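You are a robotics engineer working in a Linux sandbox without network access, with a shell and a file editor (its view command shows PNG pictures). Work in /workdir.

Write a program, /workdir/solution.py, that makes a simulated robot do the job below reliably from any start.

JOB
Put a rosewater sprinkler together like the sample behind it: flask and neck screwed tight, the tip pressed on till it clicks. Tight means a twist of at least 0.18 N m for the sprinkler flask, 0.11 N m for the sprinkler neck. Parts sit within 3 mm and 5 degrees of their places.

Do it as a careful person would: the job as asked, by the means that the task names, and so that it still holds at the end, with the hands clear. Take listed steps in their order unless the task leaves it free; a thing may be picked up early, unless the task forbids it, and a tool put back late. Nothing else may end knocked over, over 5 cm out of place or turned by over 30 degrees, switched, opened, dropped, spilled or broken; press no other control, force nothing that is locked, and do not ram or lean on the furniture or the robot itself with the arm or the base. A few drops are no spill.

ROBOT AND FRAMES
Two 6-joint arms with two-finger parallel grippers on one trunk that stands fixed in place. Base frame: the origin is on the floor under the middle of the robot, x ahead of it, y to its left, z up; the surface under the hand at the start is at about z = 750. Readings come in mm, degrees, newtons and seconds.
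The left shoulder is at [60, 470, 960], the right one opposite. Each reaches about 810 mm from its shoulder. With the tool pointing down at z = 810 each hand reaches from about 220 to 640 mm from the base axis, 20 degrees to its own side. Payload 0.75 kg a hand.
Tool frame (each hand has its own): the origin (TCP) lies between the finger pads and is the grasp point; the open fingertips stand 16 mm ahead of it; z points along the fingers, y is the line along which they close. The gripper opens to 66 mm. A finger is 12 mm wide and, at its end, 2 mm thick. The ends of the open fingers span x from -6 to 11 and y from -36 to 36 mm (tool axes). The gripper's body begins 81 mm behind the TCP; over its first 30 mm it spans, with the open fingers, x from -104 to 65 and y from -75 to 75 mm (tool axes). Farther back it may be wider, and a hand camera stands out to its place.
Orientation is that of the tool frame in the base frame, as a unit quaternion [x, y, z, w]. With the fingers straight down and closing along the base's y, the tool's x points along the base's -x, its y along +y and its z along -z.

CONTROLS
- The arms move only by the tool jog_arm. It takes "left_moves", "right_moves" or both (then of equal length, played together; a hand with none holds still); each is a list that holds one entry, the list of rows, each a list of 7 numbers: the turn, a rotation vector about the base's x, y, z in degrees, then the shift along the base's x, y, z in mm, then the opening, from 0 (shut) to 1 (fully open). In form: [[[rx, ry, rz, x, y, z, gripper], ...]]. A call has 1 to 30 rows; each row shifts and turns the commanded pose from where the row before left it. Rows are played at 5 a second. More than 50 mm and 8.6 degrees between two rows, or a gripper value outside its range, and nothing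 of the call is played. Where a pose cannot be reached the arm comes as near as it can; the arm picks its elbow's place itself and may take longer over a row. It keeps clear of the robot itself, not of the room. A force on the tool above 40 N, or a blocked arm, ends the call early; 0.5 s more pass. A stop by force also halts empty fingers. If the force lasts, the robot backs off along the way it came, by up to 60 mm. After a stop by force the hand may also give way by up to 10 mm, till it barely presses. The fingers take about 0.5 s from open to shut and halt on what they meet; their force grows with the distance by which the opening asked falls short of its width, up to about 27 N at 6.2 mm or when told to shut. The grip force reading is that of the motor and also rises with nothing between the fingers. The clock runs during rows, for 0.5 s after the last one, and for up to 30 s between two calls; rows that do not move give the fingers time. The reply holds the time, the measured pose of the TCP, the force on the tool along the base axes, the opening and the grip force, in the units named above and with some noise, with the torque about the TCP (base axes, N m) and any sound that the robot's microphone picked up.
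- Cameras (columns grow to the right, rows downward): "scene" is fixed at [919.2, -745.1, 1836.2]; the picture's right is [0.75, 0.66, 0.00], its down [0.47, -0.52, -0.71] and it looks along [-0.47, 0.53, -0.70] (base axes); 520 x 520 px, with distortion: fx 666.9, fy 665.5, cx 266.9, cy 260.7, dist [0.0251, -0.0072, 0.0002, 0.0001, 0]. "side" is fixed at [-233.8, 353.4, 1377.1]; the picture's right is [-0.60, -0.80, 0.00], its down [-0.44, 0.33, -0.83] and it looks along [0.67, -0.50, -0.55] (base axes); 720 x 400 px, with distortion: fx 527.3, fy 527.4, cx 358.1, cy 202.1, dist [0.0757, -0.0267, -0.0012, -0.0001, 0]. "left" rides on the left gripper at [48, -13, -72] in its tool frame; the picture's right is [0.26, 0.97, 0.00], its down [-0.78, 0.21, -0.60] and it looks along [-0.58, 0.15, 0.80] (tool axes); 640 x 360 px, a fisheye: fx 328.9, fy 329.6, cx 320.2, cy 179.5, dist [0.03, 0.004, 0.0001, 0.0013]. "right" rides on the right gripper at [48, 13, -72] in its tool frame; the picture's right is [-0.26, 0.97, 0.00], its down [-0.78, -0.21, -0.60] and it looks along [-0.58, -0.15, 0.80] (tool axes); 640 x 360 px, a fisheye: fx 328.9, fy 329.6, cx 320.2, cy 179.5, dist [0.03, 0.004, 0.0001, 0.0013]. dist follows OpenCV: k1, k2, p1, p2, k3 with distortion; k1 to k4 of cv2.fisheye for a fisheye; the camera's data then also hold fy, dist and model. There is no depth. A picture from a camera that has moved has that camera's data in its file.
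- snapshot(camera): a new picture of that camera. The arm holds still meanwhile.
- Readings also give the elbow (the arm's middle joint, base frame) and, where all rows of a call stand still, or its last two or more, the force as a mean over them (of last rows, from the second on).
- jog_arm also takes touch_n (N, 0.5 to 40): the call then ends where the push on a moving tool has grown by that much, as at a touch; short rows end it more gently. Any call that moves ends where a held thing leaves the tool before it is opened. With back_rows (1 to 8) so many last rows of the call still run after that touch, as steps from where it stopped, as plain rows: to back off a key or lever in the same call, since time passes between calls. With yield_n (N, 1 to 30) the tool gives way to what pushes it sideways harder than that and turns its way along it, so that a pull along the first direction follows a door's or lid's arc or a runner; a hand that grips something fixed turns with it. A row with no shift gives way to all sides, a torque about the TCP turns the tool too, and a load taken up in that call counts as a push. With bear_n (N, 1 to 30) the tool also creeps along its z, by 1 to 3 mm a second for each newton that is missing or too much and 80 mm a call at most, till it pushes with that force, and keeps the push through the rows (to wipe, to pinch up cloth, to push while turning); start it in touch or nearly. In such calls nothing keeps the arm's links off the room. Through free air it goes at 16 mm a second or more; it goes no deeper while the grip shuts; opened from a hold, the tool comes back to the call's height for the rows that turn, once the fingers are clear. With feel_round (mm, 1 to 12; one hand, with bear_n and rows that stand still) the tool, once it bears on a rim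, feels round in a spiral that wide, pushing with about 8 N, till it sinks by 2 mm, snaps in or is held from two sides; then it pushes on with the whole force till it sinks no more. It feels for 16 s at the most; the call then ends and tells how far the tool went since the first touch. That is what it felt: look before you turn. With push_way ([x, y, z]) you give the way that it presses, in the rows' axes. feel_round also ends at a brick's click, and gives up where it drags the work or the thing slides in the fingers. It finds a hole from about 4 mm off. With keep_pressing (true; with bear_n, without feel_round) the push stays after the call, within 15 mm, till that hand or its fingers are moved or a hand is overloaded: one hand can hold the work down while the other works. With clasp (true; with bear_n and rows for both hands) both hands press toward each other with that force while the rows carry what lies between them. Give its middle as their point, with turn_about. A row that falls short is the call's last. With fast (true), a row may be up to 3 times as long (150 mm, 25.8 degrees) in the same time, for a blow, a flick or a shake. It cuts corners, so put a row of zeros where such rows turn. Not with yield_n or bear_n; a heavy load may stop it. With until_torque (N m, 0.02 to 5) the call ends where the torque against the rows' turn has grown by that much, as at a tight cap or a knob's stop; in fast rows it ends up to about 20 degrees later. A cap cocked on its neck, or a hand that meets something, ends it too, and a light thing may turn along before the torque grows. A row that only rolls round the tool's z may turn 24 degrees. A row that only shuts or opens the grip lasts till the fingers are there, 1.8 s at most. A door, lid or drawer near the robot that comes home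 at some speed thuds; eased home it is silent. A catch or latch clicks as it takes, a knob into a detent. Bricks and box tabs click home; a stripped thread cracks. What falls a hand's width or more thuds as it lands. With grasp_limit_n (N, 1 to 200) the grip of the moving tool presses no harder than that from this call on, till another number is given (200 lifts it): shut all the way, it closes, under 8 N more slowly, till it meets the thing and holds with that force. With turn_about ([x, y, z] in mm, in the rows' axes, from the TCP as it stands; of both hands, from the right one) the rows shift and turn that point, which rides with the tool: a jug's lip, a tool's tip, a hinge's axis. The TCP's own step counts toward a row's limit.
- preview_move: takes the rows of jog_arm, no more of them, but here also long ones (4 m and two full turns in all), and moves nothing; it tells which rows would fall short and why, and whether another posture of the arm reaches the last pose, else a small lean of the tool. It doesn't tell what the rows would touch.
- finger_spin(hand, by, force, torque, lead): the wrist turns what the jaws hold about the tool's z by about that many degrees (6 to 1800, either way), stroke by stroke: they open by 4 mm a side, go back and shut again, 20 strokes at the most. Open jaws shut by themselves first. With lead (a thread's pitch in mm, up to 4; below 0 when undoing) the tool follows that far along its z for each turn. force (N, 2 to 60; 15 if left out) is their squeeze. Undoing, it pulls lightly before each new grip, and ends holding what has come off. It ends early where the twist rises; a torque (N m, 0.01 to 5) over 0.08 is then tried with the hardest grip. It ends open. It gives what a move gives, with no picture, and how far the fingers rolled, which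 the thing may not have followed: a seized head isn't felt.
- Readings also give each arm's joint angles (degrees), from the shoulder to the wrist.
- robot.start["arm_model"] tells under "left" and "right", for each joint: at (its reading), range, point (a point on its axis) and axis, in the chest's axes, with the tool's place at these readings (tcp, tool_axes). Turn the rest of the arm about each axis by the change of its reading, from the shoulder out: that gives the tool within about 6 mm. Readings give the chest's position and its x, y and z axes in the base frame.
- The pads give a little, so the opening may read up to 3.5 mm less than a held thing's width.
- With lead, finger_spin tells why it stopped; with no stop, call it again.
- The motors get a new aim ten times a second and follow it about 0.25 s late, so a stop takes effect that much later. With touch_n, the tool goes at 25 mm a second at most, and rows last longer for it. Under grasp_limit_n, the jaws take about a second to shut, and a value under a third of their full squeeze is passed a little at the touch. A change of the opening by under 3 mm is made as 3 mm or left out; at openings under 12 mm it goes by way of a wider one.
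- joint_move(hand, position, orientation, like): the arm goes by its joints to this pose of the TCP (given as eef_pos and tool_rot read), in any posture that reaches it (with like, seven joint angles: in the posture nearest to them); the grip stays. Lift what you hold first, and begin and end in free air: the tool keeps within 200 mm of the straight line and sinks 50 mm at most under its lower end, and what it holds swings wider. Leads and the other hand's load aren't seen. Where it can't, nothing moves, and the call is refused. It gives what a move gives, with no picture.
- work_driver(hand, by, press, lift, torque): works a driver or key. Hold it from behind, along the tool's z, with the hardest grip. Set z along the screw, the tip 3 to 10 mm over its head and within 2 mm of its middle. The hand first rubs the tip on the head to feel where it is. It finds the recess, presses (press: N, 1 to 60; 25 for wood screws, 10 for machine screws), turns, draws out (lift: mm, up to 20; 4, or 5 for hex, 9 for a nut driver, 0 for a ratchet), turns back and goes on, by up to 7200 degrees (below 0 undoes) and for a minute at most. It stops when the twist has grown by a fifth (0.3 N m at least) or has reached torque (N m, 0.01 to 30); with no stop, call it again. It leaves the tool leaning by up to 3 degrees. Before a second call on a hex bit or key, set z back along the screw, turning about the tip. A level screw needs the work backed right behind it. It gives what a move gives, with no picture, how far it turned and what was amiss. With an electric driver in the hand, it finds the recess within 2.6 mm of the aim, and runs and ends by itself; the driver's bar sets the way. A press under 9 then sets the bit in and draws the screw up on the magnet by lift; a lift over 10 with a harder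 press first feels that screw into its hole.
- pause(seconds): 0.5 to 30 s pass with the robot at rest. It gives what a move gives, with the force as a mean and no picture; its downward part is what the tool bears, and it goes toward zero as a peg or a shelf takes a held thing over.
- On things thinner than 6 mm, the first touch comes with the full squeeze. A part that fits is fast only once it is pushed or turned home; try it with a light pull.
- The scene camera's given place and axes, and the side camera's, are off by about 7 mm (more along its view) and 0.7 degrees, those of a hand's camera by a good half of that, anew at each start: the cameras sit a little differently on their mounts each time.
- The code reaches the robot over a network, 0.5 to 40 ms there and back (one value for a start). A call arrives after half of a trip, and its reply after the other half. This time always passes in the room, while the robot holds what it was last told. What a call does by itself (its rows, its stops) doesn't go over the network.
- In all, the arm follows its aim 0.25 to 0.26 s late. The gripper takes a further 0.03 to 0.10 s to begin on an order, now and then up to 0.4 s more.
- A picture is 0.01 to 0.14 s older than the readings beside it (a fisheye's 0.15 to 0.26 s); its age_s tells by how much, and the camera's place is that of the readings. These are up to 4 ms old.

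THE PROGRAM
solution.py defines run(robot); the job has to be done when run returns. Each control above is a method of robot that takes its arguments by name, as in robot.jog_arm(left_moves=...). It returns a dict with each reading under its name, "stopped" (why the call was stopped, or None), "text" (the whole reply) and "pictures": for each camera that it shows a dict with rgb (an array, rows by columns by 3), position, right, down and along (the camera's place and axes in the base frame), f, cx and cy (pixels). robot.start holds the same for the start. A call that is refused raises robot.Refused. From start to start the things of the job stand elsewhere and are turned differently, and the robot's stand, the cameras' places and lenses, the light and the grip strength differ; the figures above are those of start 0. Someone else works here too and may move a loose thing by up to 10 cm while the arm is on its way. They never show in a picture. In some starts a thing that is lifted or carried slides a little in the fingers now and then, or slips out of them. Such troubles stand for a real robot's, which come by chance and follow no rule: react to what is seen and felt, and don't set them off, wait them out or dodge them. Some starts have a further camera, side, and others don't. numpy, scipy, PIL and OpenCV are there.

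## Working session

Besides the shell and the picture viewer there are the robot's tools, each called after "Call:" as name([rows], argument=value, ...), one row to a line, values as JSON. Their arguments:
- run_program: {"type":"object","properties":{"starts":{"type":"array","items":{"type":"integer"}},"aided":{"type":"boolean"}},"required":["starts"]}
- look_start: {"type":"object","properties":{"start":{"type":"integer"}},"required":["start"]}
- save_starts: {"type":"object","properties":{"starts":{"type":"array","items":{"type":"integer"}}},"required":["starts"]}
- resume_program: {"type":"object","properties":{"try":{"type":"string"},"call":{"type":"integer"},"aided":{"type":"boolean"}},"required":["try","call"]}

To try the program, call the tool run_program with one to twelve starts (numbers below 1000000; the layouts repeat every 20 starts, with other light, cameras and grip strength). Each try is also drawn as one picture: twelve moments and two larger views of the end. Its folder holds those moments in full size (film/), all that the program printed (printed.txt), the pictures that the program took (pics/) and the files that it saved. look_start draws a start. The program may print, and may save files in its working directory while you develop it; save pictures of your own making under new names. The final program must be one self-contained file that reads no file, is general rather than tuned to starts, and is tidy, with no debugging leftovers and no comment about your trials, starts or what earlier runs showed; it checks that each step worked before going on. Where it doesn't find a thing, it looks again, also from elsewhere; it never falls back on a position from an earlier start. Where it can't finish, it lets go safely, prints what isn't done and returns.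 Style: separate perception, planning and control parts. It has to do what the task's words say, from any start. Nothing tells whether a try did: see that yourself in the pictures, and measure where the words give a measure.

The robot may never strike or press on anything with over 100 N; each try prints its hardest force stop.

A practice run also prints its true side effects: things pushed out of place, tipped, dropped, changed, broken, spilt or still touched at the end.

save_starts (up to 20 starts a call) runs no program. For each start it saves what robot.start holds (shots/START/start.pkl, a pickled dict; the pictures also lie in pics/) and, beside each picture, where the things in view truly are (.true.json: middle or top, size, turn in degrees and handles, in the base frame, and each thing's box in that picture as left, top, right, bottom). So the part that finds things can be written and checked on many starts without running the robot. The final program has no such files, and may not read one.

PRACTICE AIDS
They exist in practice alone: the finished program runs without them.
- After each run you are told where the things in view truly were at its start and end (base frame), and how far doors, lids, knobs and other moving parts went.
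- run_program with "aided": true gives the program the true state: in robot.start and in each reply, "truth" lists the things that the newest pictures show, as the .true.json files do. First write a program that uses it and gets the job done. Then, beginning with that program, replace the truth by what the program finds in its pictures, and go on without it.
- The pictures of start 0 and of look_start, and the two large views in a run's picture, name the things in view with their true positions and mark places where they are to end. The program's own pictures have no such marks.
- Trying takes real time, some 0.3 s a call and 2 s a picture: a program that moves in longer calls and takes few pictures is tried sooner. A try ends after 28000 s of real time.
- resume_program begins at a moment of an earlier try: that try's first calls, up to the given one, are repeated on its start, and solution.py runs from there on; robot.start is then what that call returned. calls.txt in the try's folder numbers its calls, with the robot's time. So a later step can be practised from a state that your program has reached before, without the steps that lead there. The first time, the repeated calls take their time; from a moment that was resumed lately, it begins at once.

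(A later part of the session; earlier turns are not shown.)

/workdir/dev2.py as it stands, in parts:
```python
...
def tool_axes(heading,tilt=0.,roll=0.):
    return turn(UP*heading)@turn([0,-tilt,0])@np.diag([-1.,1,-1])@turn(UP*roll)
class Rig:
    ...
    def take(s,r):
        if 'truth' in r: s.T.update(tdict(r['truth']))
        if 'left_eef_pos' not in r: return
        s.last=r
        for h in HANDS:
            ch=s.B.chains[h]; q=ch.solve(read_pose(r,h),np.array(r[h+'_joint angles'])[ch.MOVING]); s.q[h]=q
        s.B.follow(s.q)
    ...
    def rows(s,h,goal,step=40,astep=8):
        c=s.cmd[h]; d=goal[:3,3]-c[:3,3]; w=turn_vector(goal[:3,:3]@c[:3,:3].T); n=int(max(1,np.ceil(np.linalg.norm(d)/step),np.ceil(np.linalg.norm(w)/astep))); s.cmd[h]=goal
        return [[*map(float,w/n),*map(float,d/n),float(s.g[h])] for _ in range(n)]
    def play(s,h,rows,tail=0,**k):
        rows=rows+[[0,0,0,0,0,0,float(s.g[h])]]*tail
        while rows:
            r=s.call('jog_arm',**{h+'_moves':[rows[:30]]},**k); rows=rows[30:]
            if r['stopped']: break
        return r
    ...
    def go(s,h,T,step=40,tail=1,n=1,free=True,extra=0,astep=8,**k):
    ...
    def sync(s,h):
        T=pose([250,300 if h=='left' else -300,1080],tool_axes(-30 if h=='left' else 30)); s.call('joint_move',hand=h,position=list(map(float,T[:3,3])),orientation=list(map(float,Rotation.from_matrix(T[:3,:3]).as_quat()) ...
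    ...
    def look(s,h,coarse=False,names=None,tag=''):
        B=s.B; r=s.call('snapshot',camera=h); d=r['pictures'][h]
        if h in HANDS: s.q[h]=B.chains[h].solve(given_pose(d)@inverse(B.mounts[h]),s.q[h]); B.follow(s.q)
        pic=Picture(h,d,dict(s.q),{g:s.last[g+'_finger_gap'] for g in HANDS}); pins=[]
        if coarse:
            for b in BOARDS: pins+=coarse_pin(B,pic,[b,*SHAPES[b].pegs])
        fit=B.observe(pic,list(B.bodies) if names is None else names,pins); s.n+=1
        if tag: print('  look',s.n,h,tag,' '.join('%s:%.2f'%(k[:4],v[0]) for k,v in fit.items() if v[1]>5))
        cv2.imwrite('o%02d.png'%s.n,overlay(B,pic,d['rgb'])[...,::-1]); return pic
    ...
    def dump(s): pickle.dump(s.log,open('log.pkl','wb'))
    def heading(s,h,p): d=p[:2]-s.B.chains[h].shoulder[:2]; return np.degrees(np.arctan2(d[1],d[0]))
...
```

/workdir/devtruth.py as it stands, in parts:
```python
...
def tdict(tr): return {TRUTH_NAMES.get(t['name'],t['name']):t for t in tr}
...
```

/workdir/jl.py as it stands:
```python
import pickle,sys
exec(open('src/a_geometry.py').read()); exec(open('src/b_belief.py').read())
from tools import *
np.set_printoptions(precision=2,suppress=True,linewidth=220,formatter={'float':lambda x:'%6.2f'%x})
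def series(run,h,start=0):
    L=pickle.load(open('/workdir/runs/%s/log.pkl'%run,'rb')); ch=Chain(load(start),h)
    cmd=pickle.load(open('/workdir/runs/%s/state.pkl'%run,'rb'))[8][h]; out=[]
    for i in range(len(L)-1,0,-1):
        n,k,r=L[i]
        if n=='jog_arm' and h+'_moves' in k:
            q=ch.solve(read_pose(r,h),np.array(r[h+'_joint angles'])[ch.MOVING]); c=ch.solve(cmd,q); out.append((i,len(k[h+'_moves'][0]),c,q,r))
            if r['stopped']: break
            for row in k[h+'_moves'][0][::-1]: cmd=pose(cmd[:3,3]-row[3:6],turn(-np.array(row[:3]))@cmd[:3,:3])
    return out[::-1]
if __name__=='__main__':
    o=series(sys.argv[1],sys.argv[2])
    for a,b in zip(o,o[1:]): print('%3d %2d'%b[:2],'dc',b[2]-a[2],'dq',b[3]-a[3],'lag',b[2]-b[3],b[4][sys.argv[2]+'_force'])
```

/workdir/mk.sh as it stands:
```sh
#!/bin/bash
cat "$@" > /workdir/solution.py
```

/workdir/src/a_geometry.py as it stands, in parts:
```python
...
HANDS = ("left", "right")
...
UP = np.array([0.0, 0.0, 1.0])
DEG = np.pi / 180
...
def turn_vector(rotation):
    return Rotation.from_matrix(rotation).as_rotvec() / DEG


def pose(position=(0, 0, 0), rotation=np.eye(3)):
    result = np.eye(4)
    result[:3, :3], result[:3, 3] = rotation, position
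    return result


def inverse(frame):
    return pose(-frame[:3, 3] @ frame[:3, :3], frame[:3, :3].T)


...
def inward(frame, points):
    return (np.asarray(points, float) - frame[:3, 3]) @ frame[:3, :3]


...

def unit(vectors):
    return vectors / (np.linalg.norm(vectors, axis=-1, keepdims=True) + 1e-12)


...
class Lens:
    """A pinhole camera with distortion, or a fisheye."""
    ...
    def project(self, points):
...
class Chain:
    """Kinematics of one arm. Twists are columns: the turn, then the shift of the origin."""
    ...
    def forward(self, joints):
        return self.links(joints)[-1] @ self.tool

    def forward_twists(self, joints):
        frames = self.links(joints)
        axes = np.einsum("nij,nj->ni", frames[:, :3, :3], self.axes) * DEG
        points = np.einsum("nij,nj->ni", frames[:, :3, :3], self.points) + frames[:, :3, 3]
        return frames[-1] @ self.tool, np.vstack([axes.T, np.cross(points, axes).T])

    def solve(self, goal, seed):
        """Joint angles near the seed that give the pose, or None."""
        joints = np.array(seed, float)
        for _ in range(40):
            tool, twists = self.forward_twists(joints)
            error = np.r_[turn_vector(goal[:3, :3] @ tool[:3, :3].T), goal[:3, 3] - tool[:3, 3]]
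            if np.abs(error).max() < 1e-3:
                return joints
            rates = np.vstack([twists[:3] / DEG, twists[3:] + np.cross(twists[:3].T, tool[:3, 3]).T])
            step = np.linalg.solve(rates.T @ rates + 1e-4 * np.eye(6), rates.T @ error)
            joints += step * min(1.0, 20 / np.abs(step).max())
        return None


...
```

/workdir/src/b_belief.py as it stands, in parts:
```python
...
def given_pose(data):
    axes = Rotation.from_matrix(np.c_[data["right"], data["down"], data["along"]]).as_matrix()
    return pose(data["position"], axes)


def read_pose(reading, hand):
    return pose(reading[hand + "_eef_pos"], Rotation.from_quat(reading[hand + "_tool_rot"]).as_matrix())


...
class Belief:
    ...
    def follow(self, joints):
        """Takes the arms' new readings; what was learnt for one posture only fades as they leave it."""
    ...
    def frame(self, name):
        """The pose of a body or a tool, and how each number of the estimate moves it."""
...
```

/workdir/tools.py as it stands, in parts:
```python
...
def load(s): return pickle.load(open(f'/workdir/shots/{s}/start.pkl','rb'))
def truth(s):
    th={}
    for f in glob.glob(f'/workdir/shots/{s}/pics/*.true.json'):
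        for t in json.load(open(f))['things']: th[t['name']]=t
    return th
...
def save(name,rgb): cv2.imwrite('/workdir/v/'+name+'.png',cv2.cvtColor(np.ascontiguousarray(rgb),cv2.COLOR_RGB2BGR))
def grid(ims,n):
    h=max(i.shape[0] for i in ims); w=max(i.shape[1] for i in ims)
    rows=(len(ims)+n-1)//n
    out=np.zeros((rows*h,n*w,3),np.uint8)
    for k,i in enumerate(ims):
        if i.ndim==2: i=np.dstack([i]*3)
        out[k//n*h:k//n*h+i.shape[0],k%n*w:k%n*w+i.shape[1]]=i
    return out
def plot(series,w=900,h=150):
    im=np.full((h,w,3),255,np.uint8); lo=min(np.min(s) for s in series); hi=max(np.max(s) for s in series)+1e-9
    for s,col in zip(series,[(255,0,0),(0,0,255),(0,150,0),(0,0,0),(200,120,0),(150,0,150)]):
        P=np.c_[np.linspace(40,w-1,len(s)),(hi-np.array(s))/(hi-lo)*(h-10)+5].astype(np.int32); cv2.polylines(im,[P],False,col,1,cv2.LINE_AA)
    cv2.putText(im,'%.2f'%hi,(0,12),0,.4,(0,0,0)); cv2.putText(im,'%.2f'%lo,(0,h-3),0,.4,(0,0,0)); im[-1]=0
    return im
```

Call:
run_program(starts=[0], aided=true)

```text
start 0: the program ran to its end; ended at 106 s after 84 calls; force stops 0; side effects: none; picture: runs/021_start0/film.png
truly, at the start (base frame, mm): sprinkler foot middle [413.0, 57.0, 783.0], turned 80.0 degrees; copper bead middle [344.0, -173.0, 777.0], turned 89.0 degrees; green petal collar middle [376.0, 181.0, 775.0], turned 82.0 degrees; sprinkler flask middle [388.0, 270.0, 808.0], turned 82.0 degrees; sprinkler neck middle [343.0, -233.0, 811.0], turned 89.0 degrees; pierced sprinkler tip middle [344.0, -113.0, 776.0], turned 89.0 degrees; long peg board middle [344.0, -173.0, 764.0], turned -91.0 degrees; sample sign middle [511.0, 54.0, 769.0], turned -65.0 degrees; water jug middle [400.0, -400.0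, 855.0], turned -70.0 degrees; small peg board middle [382.0, 226.0, 764.0], turned -98.0 degrees; sample sprinkler middle [674.0, 107.0, 879.0], turned 65.0 degrees
truly, at the end (base frame, mm): sprinkler foot middle [413.0, 57.0, 783.0], turned 80.0 degrees; copper bead middle [344.0, -173.0, 777.0], turned 89.0 degrees; green petal collar middle [376.0, 181.0, 775.0], turned 82.0 degrees; sprinkler flask middle [388.0, 270.0, 808.0], turned 82.0 degrees; sprinkler neck middle [343.0, -233.0, 811.0], turned 89.0 degrees; pierced sprinkler tip middle [344.0, -113.0, 776.0], turned 89.0 degrees; long peg board middle [344.0, -173.0, 764.0], turned -91.0 degrees; sample sign middle [511.0, 54.0, 769.0], turned -65.0 degrees; small peg board middle [382.0, 226.0, 764.0], turned -98.0 degrees; water jug middle [400.0, -400.0, 855.0], turned -70.0 degrees; sample sprinkler middle [674.0, 107.0, 879.0], turned 65.0 degrees
6.01  -0.76 -12.31] rot [  0.02   1.83  -0.42] creep [ -0.22   0.01  -0.20] lag [  0.09  -0.78  -1.06  -0.03   0.01] [3.1, 6.6, 0.3]
  (-1, 0, 0)  1 d [ -1.17  -0.07  -1.50] off [ -6.18  -0.83 -13.81] rot [  0.08   1.93  -0.42] creep [ -0.22   0.01   0.00] lag [  0.13  -0.91  -1.13  -0.09   0.12] [3.0, 7.0, 1.3]
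  (-1, 0, 0)  1 d [ -1.42   0.25  -1.60] off [ -6.60  -0.58 -15.41] rot [  0.01   2.24  -0.42] creep [ -0.13   0.05   0.10] lag [  0.07  -1.17  -1.01  -0.03  -0.07] [4.8, 9.6, -0.7]
  (-1, 0, 0)  1 d [ -1.04  -0.12  -1.10] off [ -6.63  -0.70 -16.51] rot [ -0.08   2.31  -0.36] creep [ -0.09  -0.04   0.10] lag [  0.05  -1.28  -1.03   0.07   0.00] [5.0, 9.8, -1.3]
  (-1, 0, 0)  1 d [ -1.21   0.02  -1.10] off [ -6.84  -0.68 -17.61] rot [ -0.02   2.40  -0.42] creep [ -0.09  -0.04   0.20] lag [  0.07  -1.38  -1.08   0.01   0.06] [4.4, 10.0, -1.3]
  (-1, 0, 0)  1 d [ -1.35  -0.15  -0.10] off [ -7.19  -0.84 -17.71] rot [ -0.02   2.41  -0.36] creep [  0.00   0.00   0.30] lag [  0.09  -1.32  -1.21   0.01   0.13] [5.7, 9.0, -2.0]
   (0, 1, 0)  1 d [ -0.36   0.06  -0.20] off [ -7.55  -1.77 -17.91] rot [ -0.02   2.41  -0.36] creep [ -0.09  -0.04   0.20] lag [  0.19  -1.26  -1.37   0.01   0.22] [4.0, 10.6, -1.2]
   (0, 1, 0)  1 d [  0.18   0.84   0.50] off [ -7.37  -1.93 -17.41] rot [ -0.02   2.41  -0.36] creep [ -0.04   0.09   0.20] lag [  0.21  -1.26  -1.26   0.01   0.12] [4.5, 9.9, -1.2]
   (0, 1, 0)  1 d [ -0.15   0.59   0.10] off [ -7.52  -2.34 -17.31] rot [  0.01   2.25  -0.36] creep [ -0.04   0.09   0.20] lag [  0.27  -1.10  -1.51  -0.03   0.37] [3.8, 7.9, -1.7]
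   (0, 1, 0)  1 d [ -0.02   1.30   0.60] off [ -7.54  -2.04 -16.71] rot [  0.01   2.25  -0.36] creep [ -0.02   0.54   0.20] lag [  0.24  -1.06  -1.47  -0.04   0.29] [3.6, 6.7, -2.6]
   (0, 1, 0)  1 d [ -0.14   0.81   0.20] off [ -7.68  -2.23 -16.51] rot [  0.01   2.25  -0.36] creep [  0.00   0.00   0.20] lag [  0.26  -1.02  -1.51  -0.04   0.28] [2.8, 6.8, -0.8]
   (0, 1, 0)  1 d [  0.27   0.88   0.50] off [ -7.41  -2.35 -16.01] rot [  0.01   2.25  -0.36] creep [ -0.04   0.09   0.20] lag [  0.27  -1.04  -1.36  -0.04   0.16] [2.6, 6.4, -2.5]
   (0, 1, 0)  1 d [ -0.10   0.72   0.40] off [ -7.50  -2.63 -15.61] rot [ -0.05   2.15  -0.42] creep [  0.05   0.13   0.30] lag [  0.28  -0.92  -1.49   0.02   0.27] [1.4, 1.5, -0.9]
   (0, 1, 0)  1 d [  0.06   1.12   0.40] off [ -7.44  -2.51 -15.21] rot [ -0.05   2.15  -0.42] creep [  0.05   0.13   0.30] lag [  0.26  -0.91  -1.44   0.01   0.20] [2.3, 4.7, -2.6]
```

```bash
cd /workdir; cut -c1-190 runs/021_start0/printed.txt | head -26
```

```text
sync [ -0.24  -1.02   0.08  -0.01  -0.34  -0.12] 
 (0, 0, -30)  4 d [  0.67  -0.04 -28.20] off [ -5.05   1.08  -5.41] rot [ -0.07   1.07  -0.42] creep [ -0.18  -0.08  -0.40] lag [ -0.14   0.25  -1.49   0.06   0.17] [1.0, 2.7, 2.7]
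  (0, 0, -1)  1 d [ -0.03   0.32  -1.30] off [ -5.08   1.40  -5.71] rot [ -0.07   1.07  -0.42] creep [ -0.09  -0.04  -0.50] lag [ -0.18   0.25  -1.54   0.05   0.23] [0.7, 1.7, 2.5]
  (0, 0, -1)  1 d [ -0.12  -0.49  -1.50] off [ -5.19   0.91  -6.21] rot [ -0.07   1.07  -0.42] creep [ -0.05  -0.13  -0.40] lag [ -0.12   0.26  -1.66   0.06   0.33] [0.4, 2.9, 2.4]
  (0, 0, -1)  1 d [ -0.22   0.01  -0.30] off [ -5.42   0.92  -5.51] rot [ -0.10   1.23  -0.42] creep [ -0.22   0.01  -0.20] lag [ -0.14   0.19  -1.40   0.09  -0.01] [0.0, 0.8, 1.8]
  (0, 0, -1)  1 d [  0.32   0.03  -1.10] off [ -5.10   0.95  -5.61] rot [ -0.17   1.13  -0.42] creep [ -0.13   0.05  -0.30] lag [ -0.17   0.19  -1.42   0.15   0.10] [0.6, 2.0, 2.3]
  (0, 0, -1)  1 d [  0.32   0.03  -0.60] off [ -4.79   0.98  -5.21] rot [ -0.23   1.03  -0.42] creep [ -0.04   0.09  -0.40] lag [ -0.19   0.20  -1.35   0.21   0.12] [0.1, 1.9, 2.6]
  (0, 0, -1)  1 d [ -0.01  -0.22  -0.80] off [ -4.80   0.76  -5.01] rot [ -0.23   1.03  -0.42] creep [ -0.05  -0.13  -0.60] lag [ -0.17   0.20  -1.32   0.21   0.09] [0.9, 1.2, 2.5]
  (0, 0, -1)  1 d [  0.13  -0.05  -1.80] off [ -4.67   0.70  -5.81] rot [ -0.23   1.03  -0.32] creep [ -0.14  -0.17  -0.40] lag [ -0.16   0.14  -1.38   0.22   0.20] [-0.2, 1.7, 1.7]
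  (0, 0, -1)  1 d [ -0.10  -0.26  -0.70] off [ -4.77   0.44  -5.51] rot [ -0.23   1.03  -0.32] creep [ -0.09  -0.04  -0.30] lag [ -0.13   0.17  -1.37   0.22   0.16] [1.0, 2.5, 3.3]
  (0, 0, -1)  1 d [  0.08  -0.18  -0.50] off [ -4.69   0.26  -5.01] rot [ -0.23   1.03  -0.32] creep [  0.04  -0.09  -0.30] lag [ -0.11   0.16  -1.25   0.22   0.06] [-0.8, 0.4, 1.8]
  (0, 0, -1)  1 d [ -0.49   0.12  -1.80] off [ -5.18   0.37  -5.81] rot [ -0.17   1.13  -0.42] creep [ -0.71   0.13  -1.60] lag [ -0.10   0.17  -1.43   0.15   0.13] [0.6, 1.1, 2.2]
   (0, 0, 0)  1 d [ -0.09  -0.04  -0.40] off [ -5.27   0.33  -6.21] rot [ -0.17   1.13  -0.42] creep [  0.00   0.00  -0.30] lag [ -0.10   0.18  -1.53   0.15   0.21] [0.0, 0.9, 1.9]
   (0, 0, 0)  1 d [  0.11  -0.50  -0.50] off [ -5.16  -0.17  -6.71] rot [ -0.20   1.29  -0.42] creep [  0.07  -0.41  -0.40] lag [ -0.06   0.01  -1.32   0.19   0.02] [-0.3, -0.5, 1.9]
   (0, 0, 0)  1 d [ -0.09  -0.04  -0.30] off [ -5.25  -0.21  -7.01] rot [ -0.20   1.29  -0.42] creep [ -0.09  -0.04  -0.20] lag [ -0.05   0.02  -1.40   0.19   0.09] [0.0, -0.5, 0.5]
  (0, 0, -3)  3 d [  0.37   0.16  -1.40] off [ -4.88  -0.05  -5.41] rot [ -0.17   1.13  -0.42] creep [ -0.09  -0.04  -0.40] lag [ -0.06   0.10  -1.22   0.15  -0.00] [1.0, 2.5, 2.2]
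  (0, 0, -3)  3 d [  0.30  -0.20  -1.50] off [ -4.58  -0.24  -3.91] rot [ -0.23   1.03  -0.32] creep [ -0.09  -0.04  -0.40] lag [ -0.06   0.14  -1.00   0.22  -0.17] [0.7, 1.5, 2.3]
  (0, 0, -3)  3 d [ -0.25   0.33  -2.90] off [ -4.83   0.08  -3.81] rot [ -0.23   1.03  -0.32] creep [ -0.09  -0.04  -0.40] lag [ -0.10   0.19  -1.08   0.22  -0.14] [0.7, 1.5, 3.0]
  (0, 0, -3)  3 d [ -0.27  -0.88  -3.70] off [ -5.10  -0.80  -4.51] rot [ -0.13   0.97  -0.32] creep [ -0.24  -0.21  -0.70] lag [  0.04   0.28  -1.37   0.13   0.12] [-0.5, -1.5, 1.3]
  (0, 0, -3)  3 d [  0.36  -0.06  -2.30] off [ -4.75  -0.86  -3.81] rot [ -0.04   0.91  -0.33] creep [ -0.09  -0.04  -0.40] lag [  0.08   0.26  -1.20   0.03   0.03] [-0.3, -1.0, 1.9]
  (0, 0, -3)  3 d [ -0.16   0.37  -4.30] off [ -4.91  -0.49  -5.11] rot [ -0.04   0.91  -0.33] creep [ -0.13   0.05  -0.50] lag [  0.04   0.24  -1.41   0.03   0.27] [1.0, 2.6, 1.6]
 (0, 0, -10) 10 d [  0.34  -0.29  -8.20] off [ -4.56  -0.78  -3.31] rot [ -0.10   0.81  -0.42] creep [ -0.18  -0.08  -0.50] lag [  0.05   0.27  -1.13   0.09   0.05] [-0.1, 1.6, 1.9]
 (0, 0, -10) 10 d [ -0.67   0.04 -10.30] off [ -5.23  -0.75  -3.61] rot [ -0.10   0.81  -0.32] creep [ -0.13   0.05  -0.50] lag [  0.04   0.38  -1.39   0.09   0.20] [1.2, 1.3, 2.9]
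 (0, 0, -10) 10 d [ -0.20  -0.30 -10.00] off [ -5.43  -1.05  -3.61] rot [ -0.10   0.81  -0.32] creep [ -0.18  -0.08  -0.50] lag [  0.08   0.39  -1.42   0.10   0.22] [0.2, 1.2, 2.9]
  (-1, 0, 0)  1 d [ -1.09   0.51  -2.20] off [ -5.52  -0.54  -5.81] rot [ -0.13   0.97  -0.32] creep [ -0.18  -0.08  -0.50] lag [  0.01   0.16  -1.45   0.13   0.31] [1.1, 2.1, 2.4]
  (-1, 0, 0)  1 d [ -0.10  -0.26  -0.60] off [ -4.62  -0.81  -6.41] rot [ -0.17   1.13  -0.32] creep [ -0.09  -0.04  -0.30] lag [  0.03  -0.19  -0.93   0.16  -0.01] [-0.2, 1.0, 1.1]
```

```bash
cd /workdir; export OMP_NUM_THREADS=1; cat > t4.py <<'E'
from jl import *
S=load(0); print(S['arm_model']['right'])
for run,h in(('019_start0','right'),('018_start0','left'),('017_start0','left')):
    L=pickle.load(open('/workdir/runs/%s/log.pkl'%run,'rb')); ch=Chain(S,h); D=[];E=[]
    for n,k,r in L:
        if h+'_joint angles' in r and h+'_moves' in k:
            j=np.array(r[h+'_joint angles'])[ch.MOVING]; D.append(ch.solve(read_pose(r,h),j)-j); A=ch.forward(j); M=read_pose(r,h); E.append(np.r_[(M-A)[:3,3],turn_vector(M[:3,:3]@A[:3,:3].T)])
    print(run,len(D),np.mean(D,0),np.std(D,0)); print('   ',np.mean(E,0),np.std(E,0))
d=S['pictures']['right']; print({k:v for k,v in d.items() if k!='rgb'}); print(S['right_tool_rot'],S['right_joint angles'], S.keys())
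E
python3 t4.py
```

```text
{'at': [53.34, 23.48, 0.0, 61.59, 0.07, 95.85, 53.01], 'range': [[-175.0, 175.0], [-104.0, 70.0], [0.0, 0.0], [2.0, 178.0], [-175.0, 175.0], [-105.0, 126.0], [-175.0, 175.0]], 'point': [[60.0, -470.0, -48.1], [60.0, -470.0, 0.0], [60.0, -470.0, 0.0], [164.0, -330.3, 251.4], [282.9, -170.5, 268.6], [342.4, -90.5, 277.2], [341.3, -91.8, 172.5]], 'axis': [[0.0, 0.0, 1.0], [-0.8022, 0.597, 0.0], [0.0, 0.0, 0.0], [-0.8022, 0.597, 0.0], [0.5948, 0.7992, 0.086], [-0.8023, 0.597, 0.0012], [-0.0105, -0.0121, -0.9999]], 'slides': [False, False, False, False, False, False, False], 'tcp': [340.4, -93.0, 77.5], 'tool_axes': [[-0.9999, -0.0051, 0.0098], [-0.0052, 0.9999, -0.0121], [-0.0097, -0.0121, -0.9999]]}
019_start0 36 [ -0.01  -0.01   0.03  -0.02   0.00   0.03] [  0.04   0.06   0.07   0.16   0.08   0.18]
    [ -0.02  -0.19  -0.09  -0.02   0.01  -0.03] [  0.29   0.20   0.29   0.07   0.05   0.05]
018_start0 47 [ -0.01   0.03  -0.06   0.02   0.04  -0.04] [  0.03   0.05   0.07   0.05   0.08   0.07]
    [  0.09  -0.10   0.04  -0.00   0.02  -0.03] [  0.23   0.24   0.32   0.06   0.06   0.06]
017_start0 39 [ -0.00   0.02  -0.04   0.01   0.02  -0.03] [  0.04   0.06   0.10   0.05   0.09   0.07]
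    [  0.04  -0.07  -0.01  -0.00   0.01  -0.03] [  0.28   0.29   0.30   0.06   0.05   0.07]
{'position': array([293.00, -79.80, 1110.50]), 'right': array([  0.25,   0.97,  -0.01]), 'down': array([  0.78,  -0.19,   0.59]), 'along': array([  0.57,  -0.16,  -0.81]), 'f': 328.9, 'cx': 320.2, 'cy': 179.5, 'fy': 329.6, 'dist': array([  0.03,   0.00,   0.00,   0.00]), 'model': 'fisheye', 'age_s': 0.218}
[-0.003, 1.0, -0.006, -0.005] [53.3, 23.5, 0.0, 61.6, 0.1, 95.9, 53.0] dict_keys(['stopped', 'text', 'clock', 'left_eef_pos', 'left_tool_rot', 'left_force', 'left_torque', 'left_finger_gap', 'left_finger_force', 'left_joint angles', 'left_elbow', 'right_eef_pos', 'right_tool_rot', 'right_force', 'right_torque', 'right_finger_gap', 'right_finger_force', 'right_joint angles', 'right_elbow', 'chest position', 'chest axes', 'pictures', 'arm_model'])
```

```bash
cd /workdir; python3 - <<'E'
s=open('src/a_geometry.py').read()
s=s.replace('''    def solve(self, goal, seed):
        """Joint angles near the seed that give the pose, or None."""
        joints = np.array(seed, float)
        for _ in range(40):
            tool, twists = self.forward_twists(joints)
            error = np.r_[turn_vector(goal[:3, :3] @ tool[:3, :3].T), goal[:3, 3] - tool[:3, 3]]
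            if np.abs(error).max() < 1e-3:
                return joints
            rates = np.vstack([twists[:3] / DEG, twists[3:] + np.cross(twists[:3].T, tool[:3, 3]).T])
            step = np.linalg.solve(rates.T @ rates + 1e-4 * np.eye(6), rates.T @ error)
            joints += step * min(1.0, 20 / np.abs(step).max())
        return None
''','''    def forward_rates(self, joints):
        """The tool's pose, and its turn and the shift of its point for a degree of each joint."""
        tool, twists = self.forward_twists(joints)
        return tool, np.vstack([twists[:3] / DEG, twists[3:] + np.cross(twists[:3].T, tool[:3, 3]).T])

    def solve(self, goal, seed):
        """Joint angles near the seed that give the pose, or None."""
        joints = np.array(seed, float)
        for _ in range(40):
            tool, rates = self.forward_rates(joints)
            error = difference(goal, tool)
            if np.abs(error).max() < 1e-3:
                return joints
            step = np.linalg.solve(rates.T @ rates + 1e-4 * np.eye(6), rates.T @ error)
            joints += step * min(1.0, 20 / np.abs(step).max())
        return None

    def refine(self, joints, read):
        """The joint angles that agree best with the rounded readings of both the joints and the tool's pose."""
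        tool, rates = self.forward_rates(joints)
        weights = np.array([0.5, 0.5, 0.5, 0.4, 0.4, 0.4])
        return joints + np.linalg.solve(np.eye(6) + rates.T * weights @ rates, rates.T * weights @ difference(read, tool))
''')
s=s.replace('''def unit(vectors):''','''def difference(goal, frame):
    """The turn and the shift that take a frame to a goal."""
    return np.r_[turn_vector(goal[:3, :3] @ frame[:3, :3].T), goal[:3, 3] - frame[:3, 3]]


def unit(vectors):''')
open('src/a_geometry.py','w').write(s)
s=open('dev2.py').read()
s=s.replace("q=ch.solve(read_pose(r,h),np.array(r[h+'_joint angles'])[ch.MOVING]); s.q[h]=q","s.q[h]=ch.refine(np.array(r[h+'_joint angles'])[ch.MOVING],read_pose(r,h))")
s=s.replace("        if h in HANDS: s.q[h]=B.chains[h].solve(given_pose(d)@inverse(B.mounts[h]),s.q[h]); B.follow(s.q)\n","        if h in HANDS: s.q[h]=B.chains[h].refine(s.q[h],given_pose(d)@inverse(B.mounts[h])); B.follow(s.q)\n")
open('dev2.py','w').write(s)
E
cat > e10.py <<'E'
def run(robot):
    s=Rig(robot); B=s.B; h='right'; ch=B.chains[h]; out=[]; rng=np.random.default_rng(1)
    s.sync(h)
    for (d,z,tl) in((520,960,0),(420,850,0)):
        p=np.r_[ch.shoulder[:2]+d*np.array([.55,.835]),z+60]; s.go(h,pose(p,tool_axes(s.heading(h,p),tl)),tail=3); p[2]=z
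        if z<900: p[2]=900
        s.go(h,pose(p,tool_axes(s.heading(h,p),tl)),tail=3)
        c0=ch.solve(s.cmd[h],s.q[h]); amp=np.array([.6,1.8,1.2,.6,.7,.6]); x=np.zeros(6); dr=np.ones(6); rec=[]
        for i in range(90):
            x=x+dr*amp*rng.uniform(.03,.3,6); dr=np.where(np.abs(x)>amp,-np.sign(x),dr)
            G=ch.forward(c0+x); n=(1,3)[i//45]; s.play(h,s.rows(h,G,np.linalg.norm(G[:3,3]-s.cmd[h][:3,3])/n+1e-3),1); rec.append((c0+x,s.q[h],s.last[h+'_force']))
        out.append(rec)
    pickle.dump(out,open('rec.pkl','wb'))
E
./mk.sh src/a_geometry.py src/b_belief.py devtruth.py dev2.py e10.py
```

```text
(no output)
```

Call:
run_program(starts=[0], aided=true)

```text
start 0: the program ran to its end; ended at 215 s after 185 calls; force stops 0; side effects: none; picture: runs/022_start0/film.png
truly, at the start (base frame, mm): sprinkler foot middle [413.0, 57.0, 783.0], turned 80.0 degrees; copper bead middle [344.0, -173.0, 777.0], turned 89.0 degrees; green petal collar middle [376.0, 181.0, 775.0], turned 82.0 degrees; sprinkler flask middle [388.0, 270.0, 808.0], turned 82.0 degrees; sprinkler neck middle [343.0, -233.0, 811.0], turned 89.0 degrees; pierced sprinkler tip middle [344.0, -113.0, 776.0], turned 89.0 degrees; long peg board middle [344.0, -173.0, 764.0], turned -91.0 degrees; sample sign middle [511.0, 54.0, 769.0], turned -65.0 degrees; water jug middle [400.0, -400.0, 855.0], turned -70.0 degrees; small peg board middle [382.0, 226.0, 764.0], turned -98.0 degrees; sample sprinkler middle [674.0, 107.0, 879.0], turned 65.0 degrees
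truly, at the end (base frame, mm): sprinkler foot middle [413.0, 57.0, 783.0], turned 80.0 degrees; copper bead middle [344.0, -173.0, 777.0], turned 89.0 degrees; green petal collar middle [376.0, 181.0, 775.0], turned 82.0 degrees; sprinkler flask middle [388.0, 270.0, 808.0], turned 82.0 degrees; sprinkler neck middle [343.0, -233.0, 811.0], turned 89.0 degrees; pierced sprinkler tip middle [344.0, -113.0, 776.0], turned 89.0 degrees; long peg board middle [344.0, -173.0, 764.0], turned -91.0 degrees; water jug middle [400.0, -400.0, 855.0], turned -70.0 degrees; sample sign middle [511.0, 54.0, 769.0], turned -65.0 degrees; small peg board middle [382.0, 226.0, 764.0], turned -98.0 degrees
sync [-0.3  -0.99  0.05  0.07 -0.3  -0.2 ]
```

```bash
cd /workdir; cat > t5.py <<'E'
from tools import *
import sys
o=pickle.load(open('runs/%s/rec.pkl'%sys.argv[1],'rb')); ims=[]
for j in range(5):
    for rec in o:
        c=np.array([r[0][j] for r in rec]); q=np.array([r[1][j] for r in rec]); ims.append(plot([c-c.mean(),q-q.mean(),c-q],700,190))
save('a',grid(ims,2))
E
python3 t5.py 022_start0
```

```text
(no output)
```

View /workdir/v/a.png

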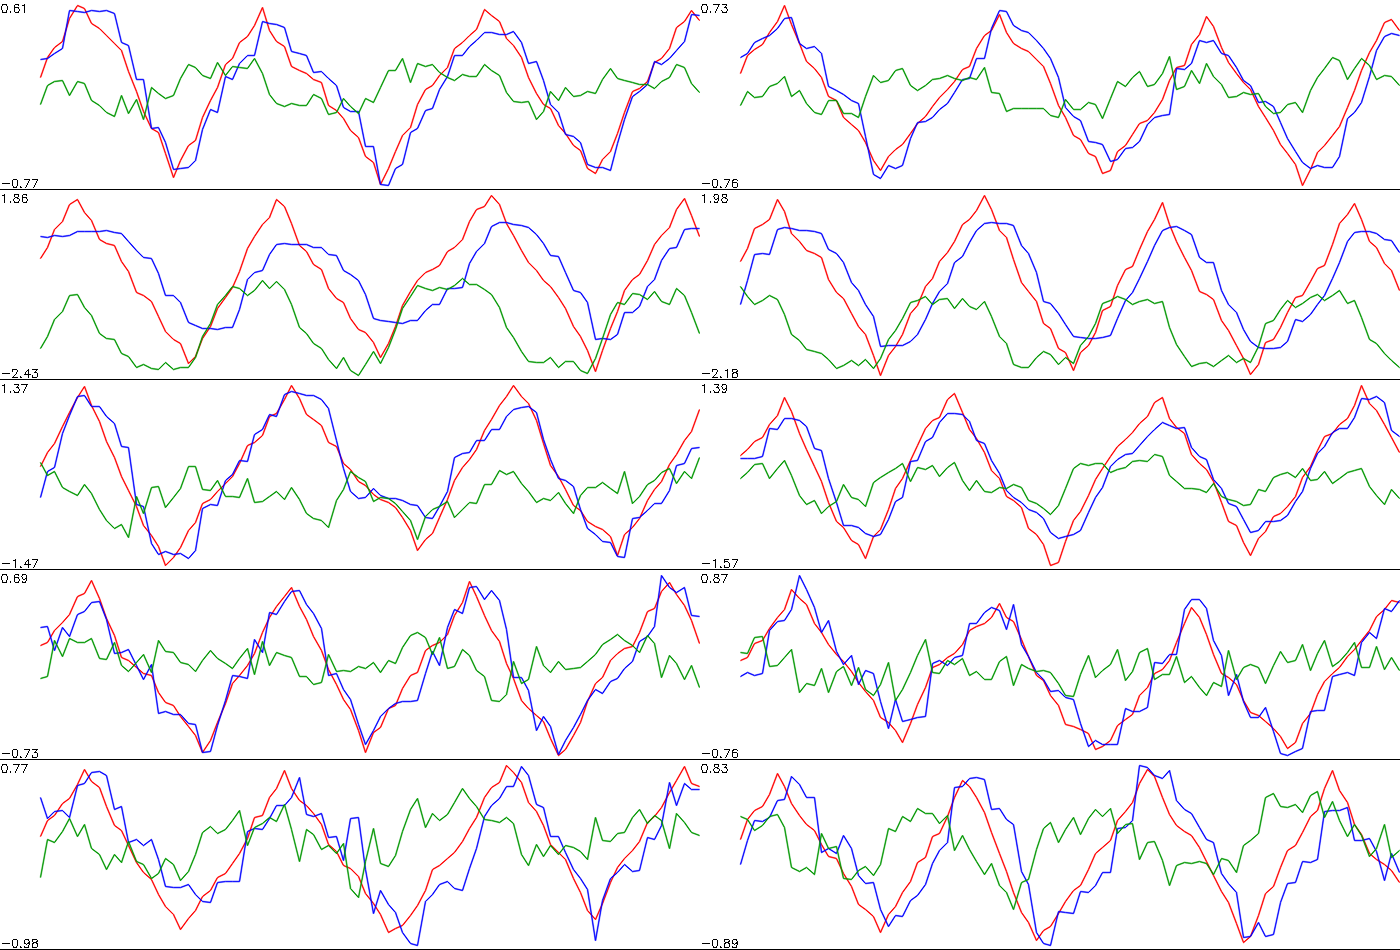

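```bash
cd /workdir; cat > t6.py <<'E'
from jl import *
from scipy.optimize import least_squares
o=pickle.load(open('runs/022_start0/rec.pkl','rb')); ch=Chain(load(0),'right')
for rec in o:
    c=np.array([r[0] for r in rec]); q=np.array([r[1] for r in rec]); res=[]
    for j in range(6):
        def f(p):
            free=q[:-1,j]; u=c[1:,j]-free-p[0]; return q[1:,j]-(free+p[2]*(u-np.clip(u,-p[1],p[1]))+p[3]*np.clip(u,-p[1],p[1]))
        r=least_squares(f,[np.mean(c[:,j]-q[:,j]),[.15,.8,.25,.1,.15,.1][j],1,0.05]); res.append(f(r.x)); print(j,'centre,f,gain,creep',r.x,'rms',res[-1][:44].std().round(3),res[-1][45:].std().round(3),'ac %.2f'%np.corrcoef(res[-1][1:],res[-1][:-1])[0,1])
    res=np.array(res); print(np.corrcoef(res)); J=ch.forward_rates(q.mean(0))[1]; F=np.array([[.55,.835,0],[-.835,.55,0],UP]); print('cart',(F@J[3:]@res).std(1),'indep',np.sqrt((F@J[3:])**2@res.var(1)))
E
python3 t6.py
```

```text
0 centre,f,gain,creep [ -0.03   0.14   1.12   0.11] rms 0.056 0.06 ac 0.06
1 centre,f,gain,creep [ -1.30   0.96   0.90   0.09] rms 0.085 0.121 ac 0.08
2 centre,f,gain,creep [ -0.41   0.65   1.16   0.44] rms 0.175 0.159 ac 0.22
3 centre,f,gain,creep [  0.01   0.08   0.66   0.54] rms 0.091 0.101 ac -0.07
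4 centre,f,gain,creep [  0.07   0.08   0.69  -0.31] rms 0.129 0.131 ac -0.01
5 centre,f,gain,creep [ -0.03   0.10   0.43   0.58] rms 0.113 0.091 ac 0.09
[[  1.00   0.04   0.17  -0.39  -0.08   0.44]
 [  0.04   1.00  -0.43   0.09   0.61  -0.07]
 [  0.17  -0.43   1.00  -0.04  -0.48   0.37]
 [ -0.39   0.09  -0.04   1.00  -0.01  -0.25]
 [ -0.08   0.61  -0.48  -0.01   1.00  -0.33]
 [  0.44  -0.07   0.37  -0.25  -0.33   1.00]]
cart [  0.57   0.50   1.00] indep [  0.78   0.62   1.33]
0 centre,f,gain,creep [  0.01   0.24   0.98   0.37] rms 0.07 0.061 ac 0.10
1 centre,f,gain,creep [ -1.18   0.74   0.88   0.07] rms 0.089 0.072 ac -0.03
2 centre,f,gain,creep [ -0.22   0.17   0.58   0.21] rms 0.11 0.093 ac 0.11
3 centre,f,gain,creep [  0.02   0.16   0.93   0.47] rms 0.116 0.108 ac -0.12
4 centre,f,gain,creep [  0.09   0.30   0.66   0.28] rms 0.125 0.131 ac -0.06
5 centre,f,gain,creep [  0.03   0.17   0.50   0.69] rms 0.14 0.136 ac 0.16
[[  1.00   0.11  -0.12  -0.34  -0.03   0.57]
 [  0.11   1.00  -0.46   0.08   0.38   0.09]
 [ -0.12  -0.46   1.00   0.09  -0.48  -0.09]
 [ -0.34   0.08   0.09   1.00   0.07  -0.54]
 [ -0.03   0.38  -0.48   0.07   1.00  -0.04]
 [  0.57   0.09  -0.09  -0.54  -0.04   1.00]]
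cart [  0.53   0.49   0.56] indep [  0.75   0.60   0.75]
```

```bash
cd /workdir; export OMP_NUM_THREADS=1; cat > t7.py <<'E'
exec(open('src/a_geometry.py').read()); exec(open('src/b_belief.py').read()); exec(open('devtruth.py').read())
from tools import *
import sys
def rect(d,xs,ys):
    X,Y=np.meshgrid(xs,ys,indexing='ij'); P=np.dstack([X,Y,0*X+750]); L=Lens(d); loc=inward(given_pose(d),P); uv=L.project(loc).astype(np.float32); uv[loc[...,2]<10]=-9
    return cv2.remap(d['rgb'],uv[...,0],uv[...,1],cv2.INTER_LINEAR)
xs=np.arange(750,150,-2.); ys=np.arange(400,-440,-2.); ims=[]
px=lambda p:(int((400-p[1])/2),int((750-p[0])/2))
for s in map(int,sys.argv[1:]):
    S=load(s); T=tdict(list(truth(s).values())); im=rect(S['pictures']['scene'],xs,ys).copy()
    for c,r,col in(((60,-470),555,(255,0,0)),((60,470),565,(0,0,255)),((60,470),690,(120,120,255))): cv2.circle(im,px(c),r//2,col,1)
    for n,r in(('jug',200),('sample',160),('foot',37)): cv2.circle(im,px(T[n]['centre']),r//2,(255,255,0),1)
    for x in(200,300,400): cv2.line(im,px((x,400)),px((x,360)),(0,255,0))
    cv2.putText(im,str(s),(3,15),0,.6,(0,255,0),2); ims.append(im)
save('a',grid(ims,4))
E
python3 t7.py 0 3 5 6 8 9 11 12 13 14 15 16 17 18 19 7
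```

```text
(no output)
```

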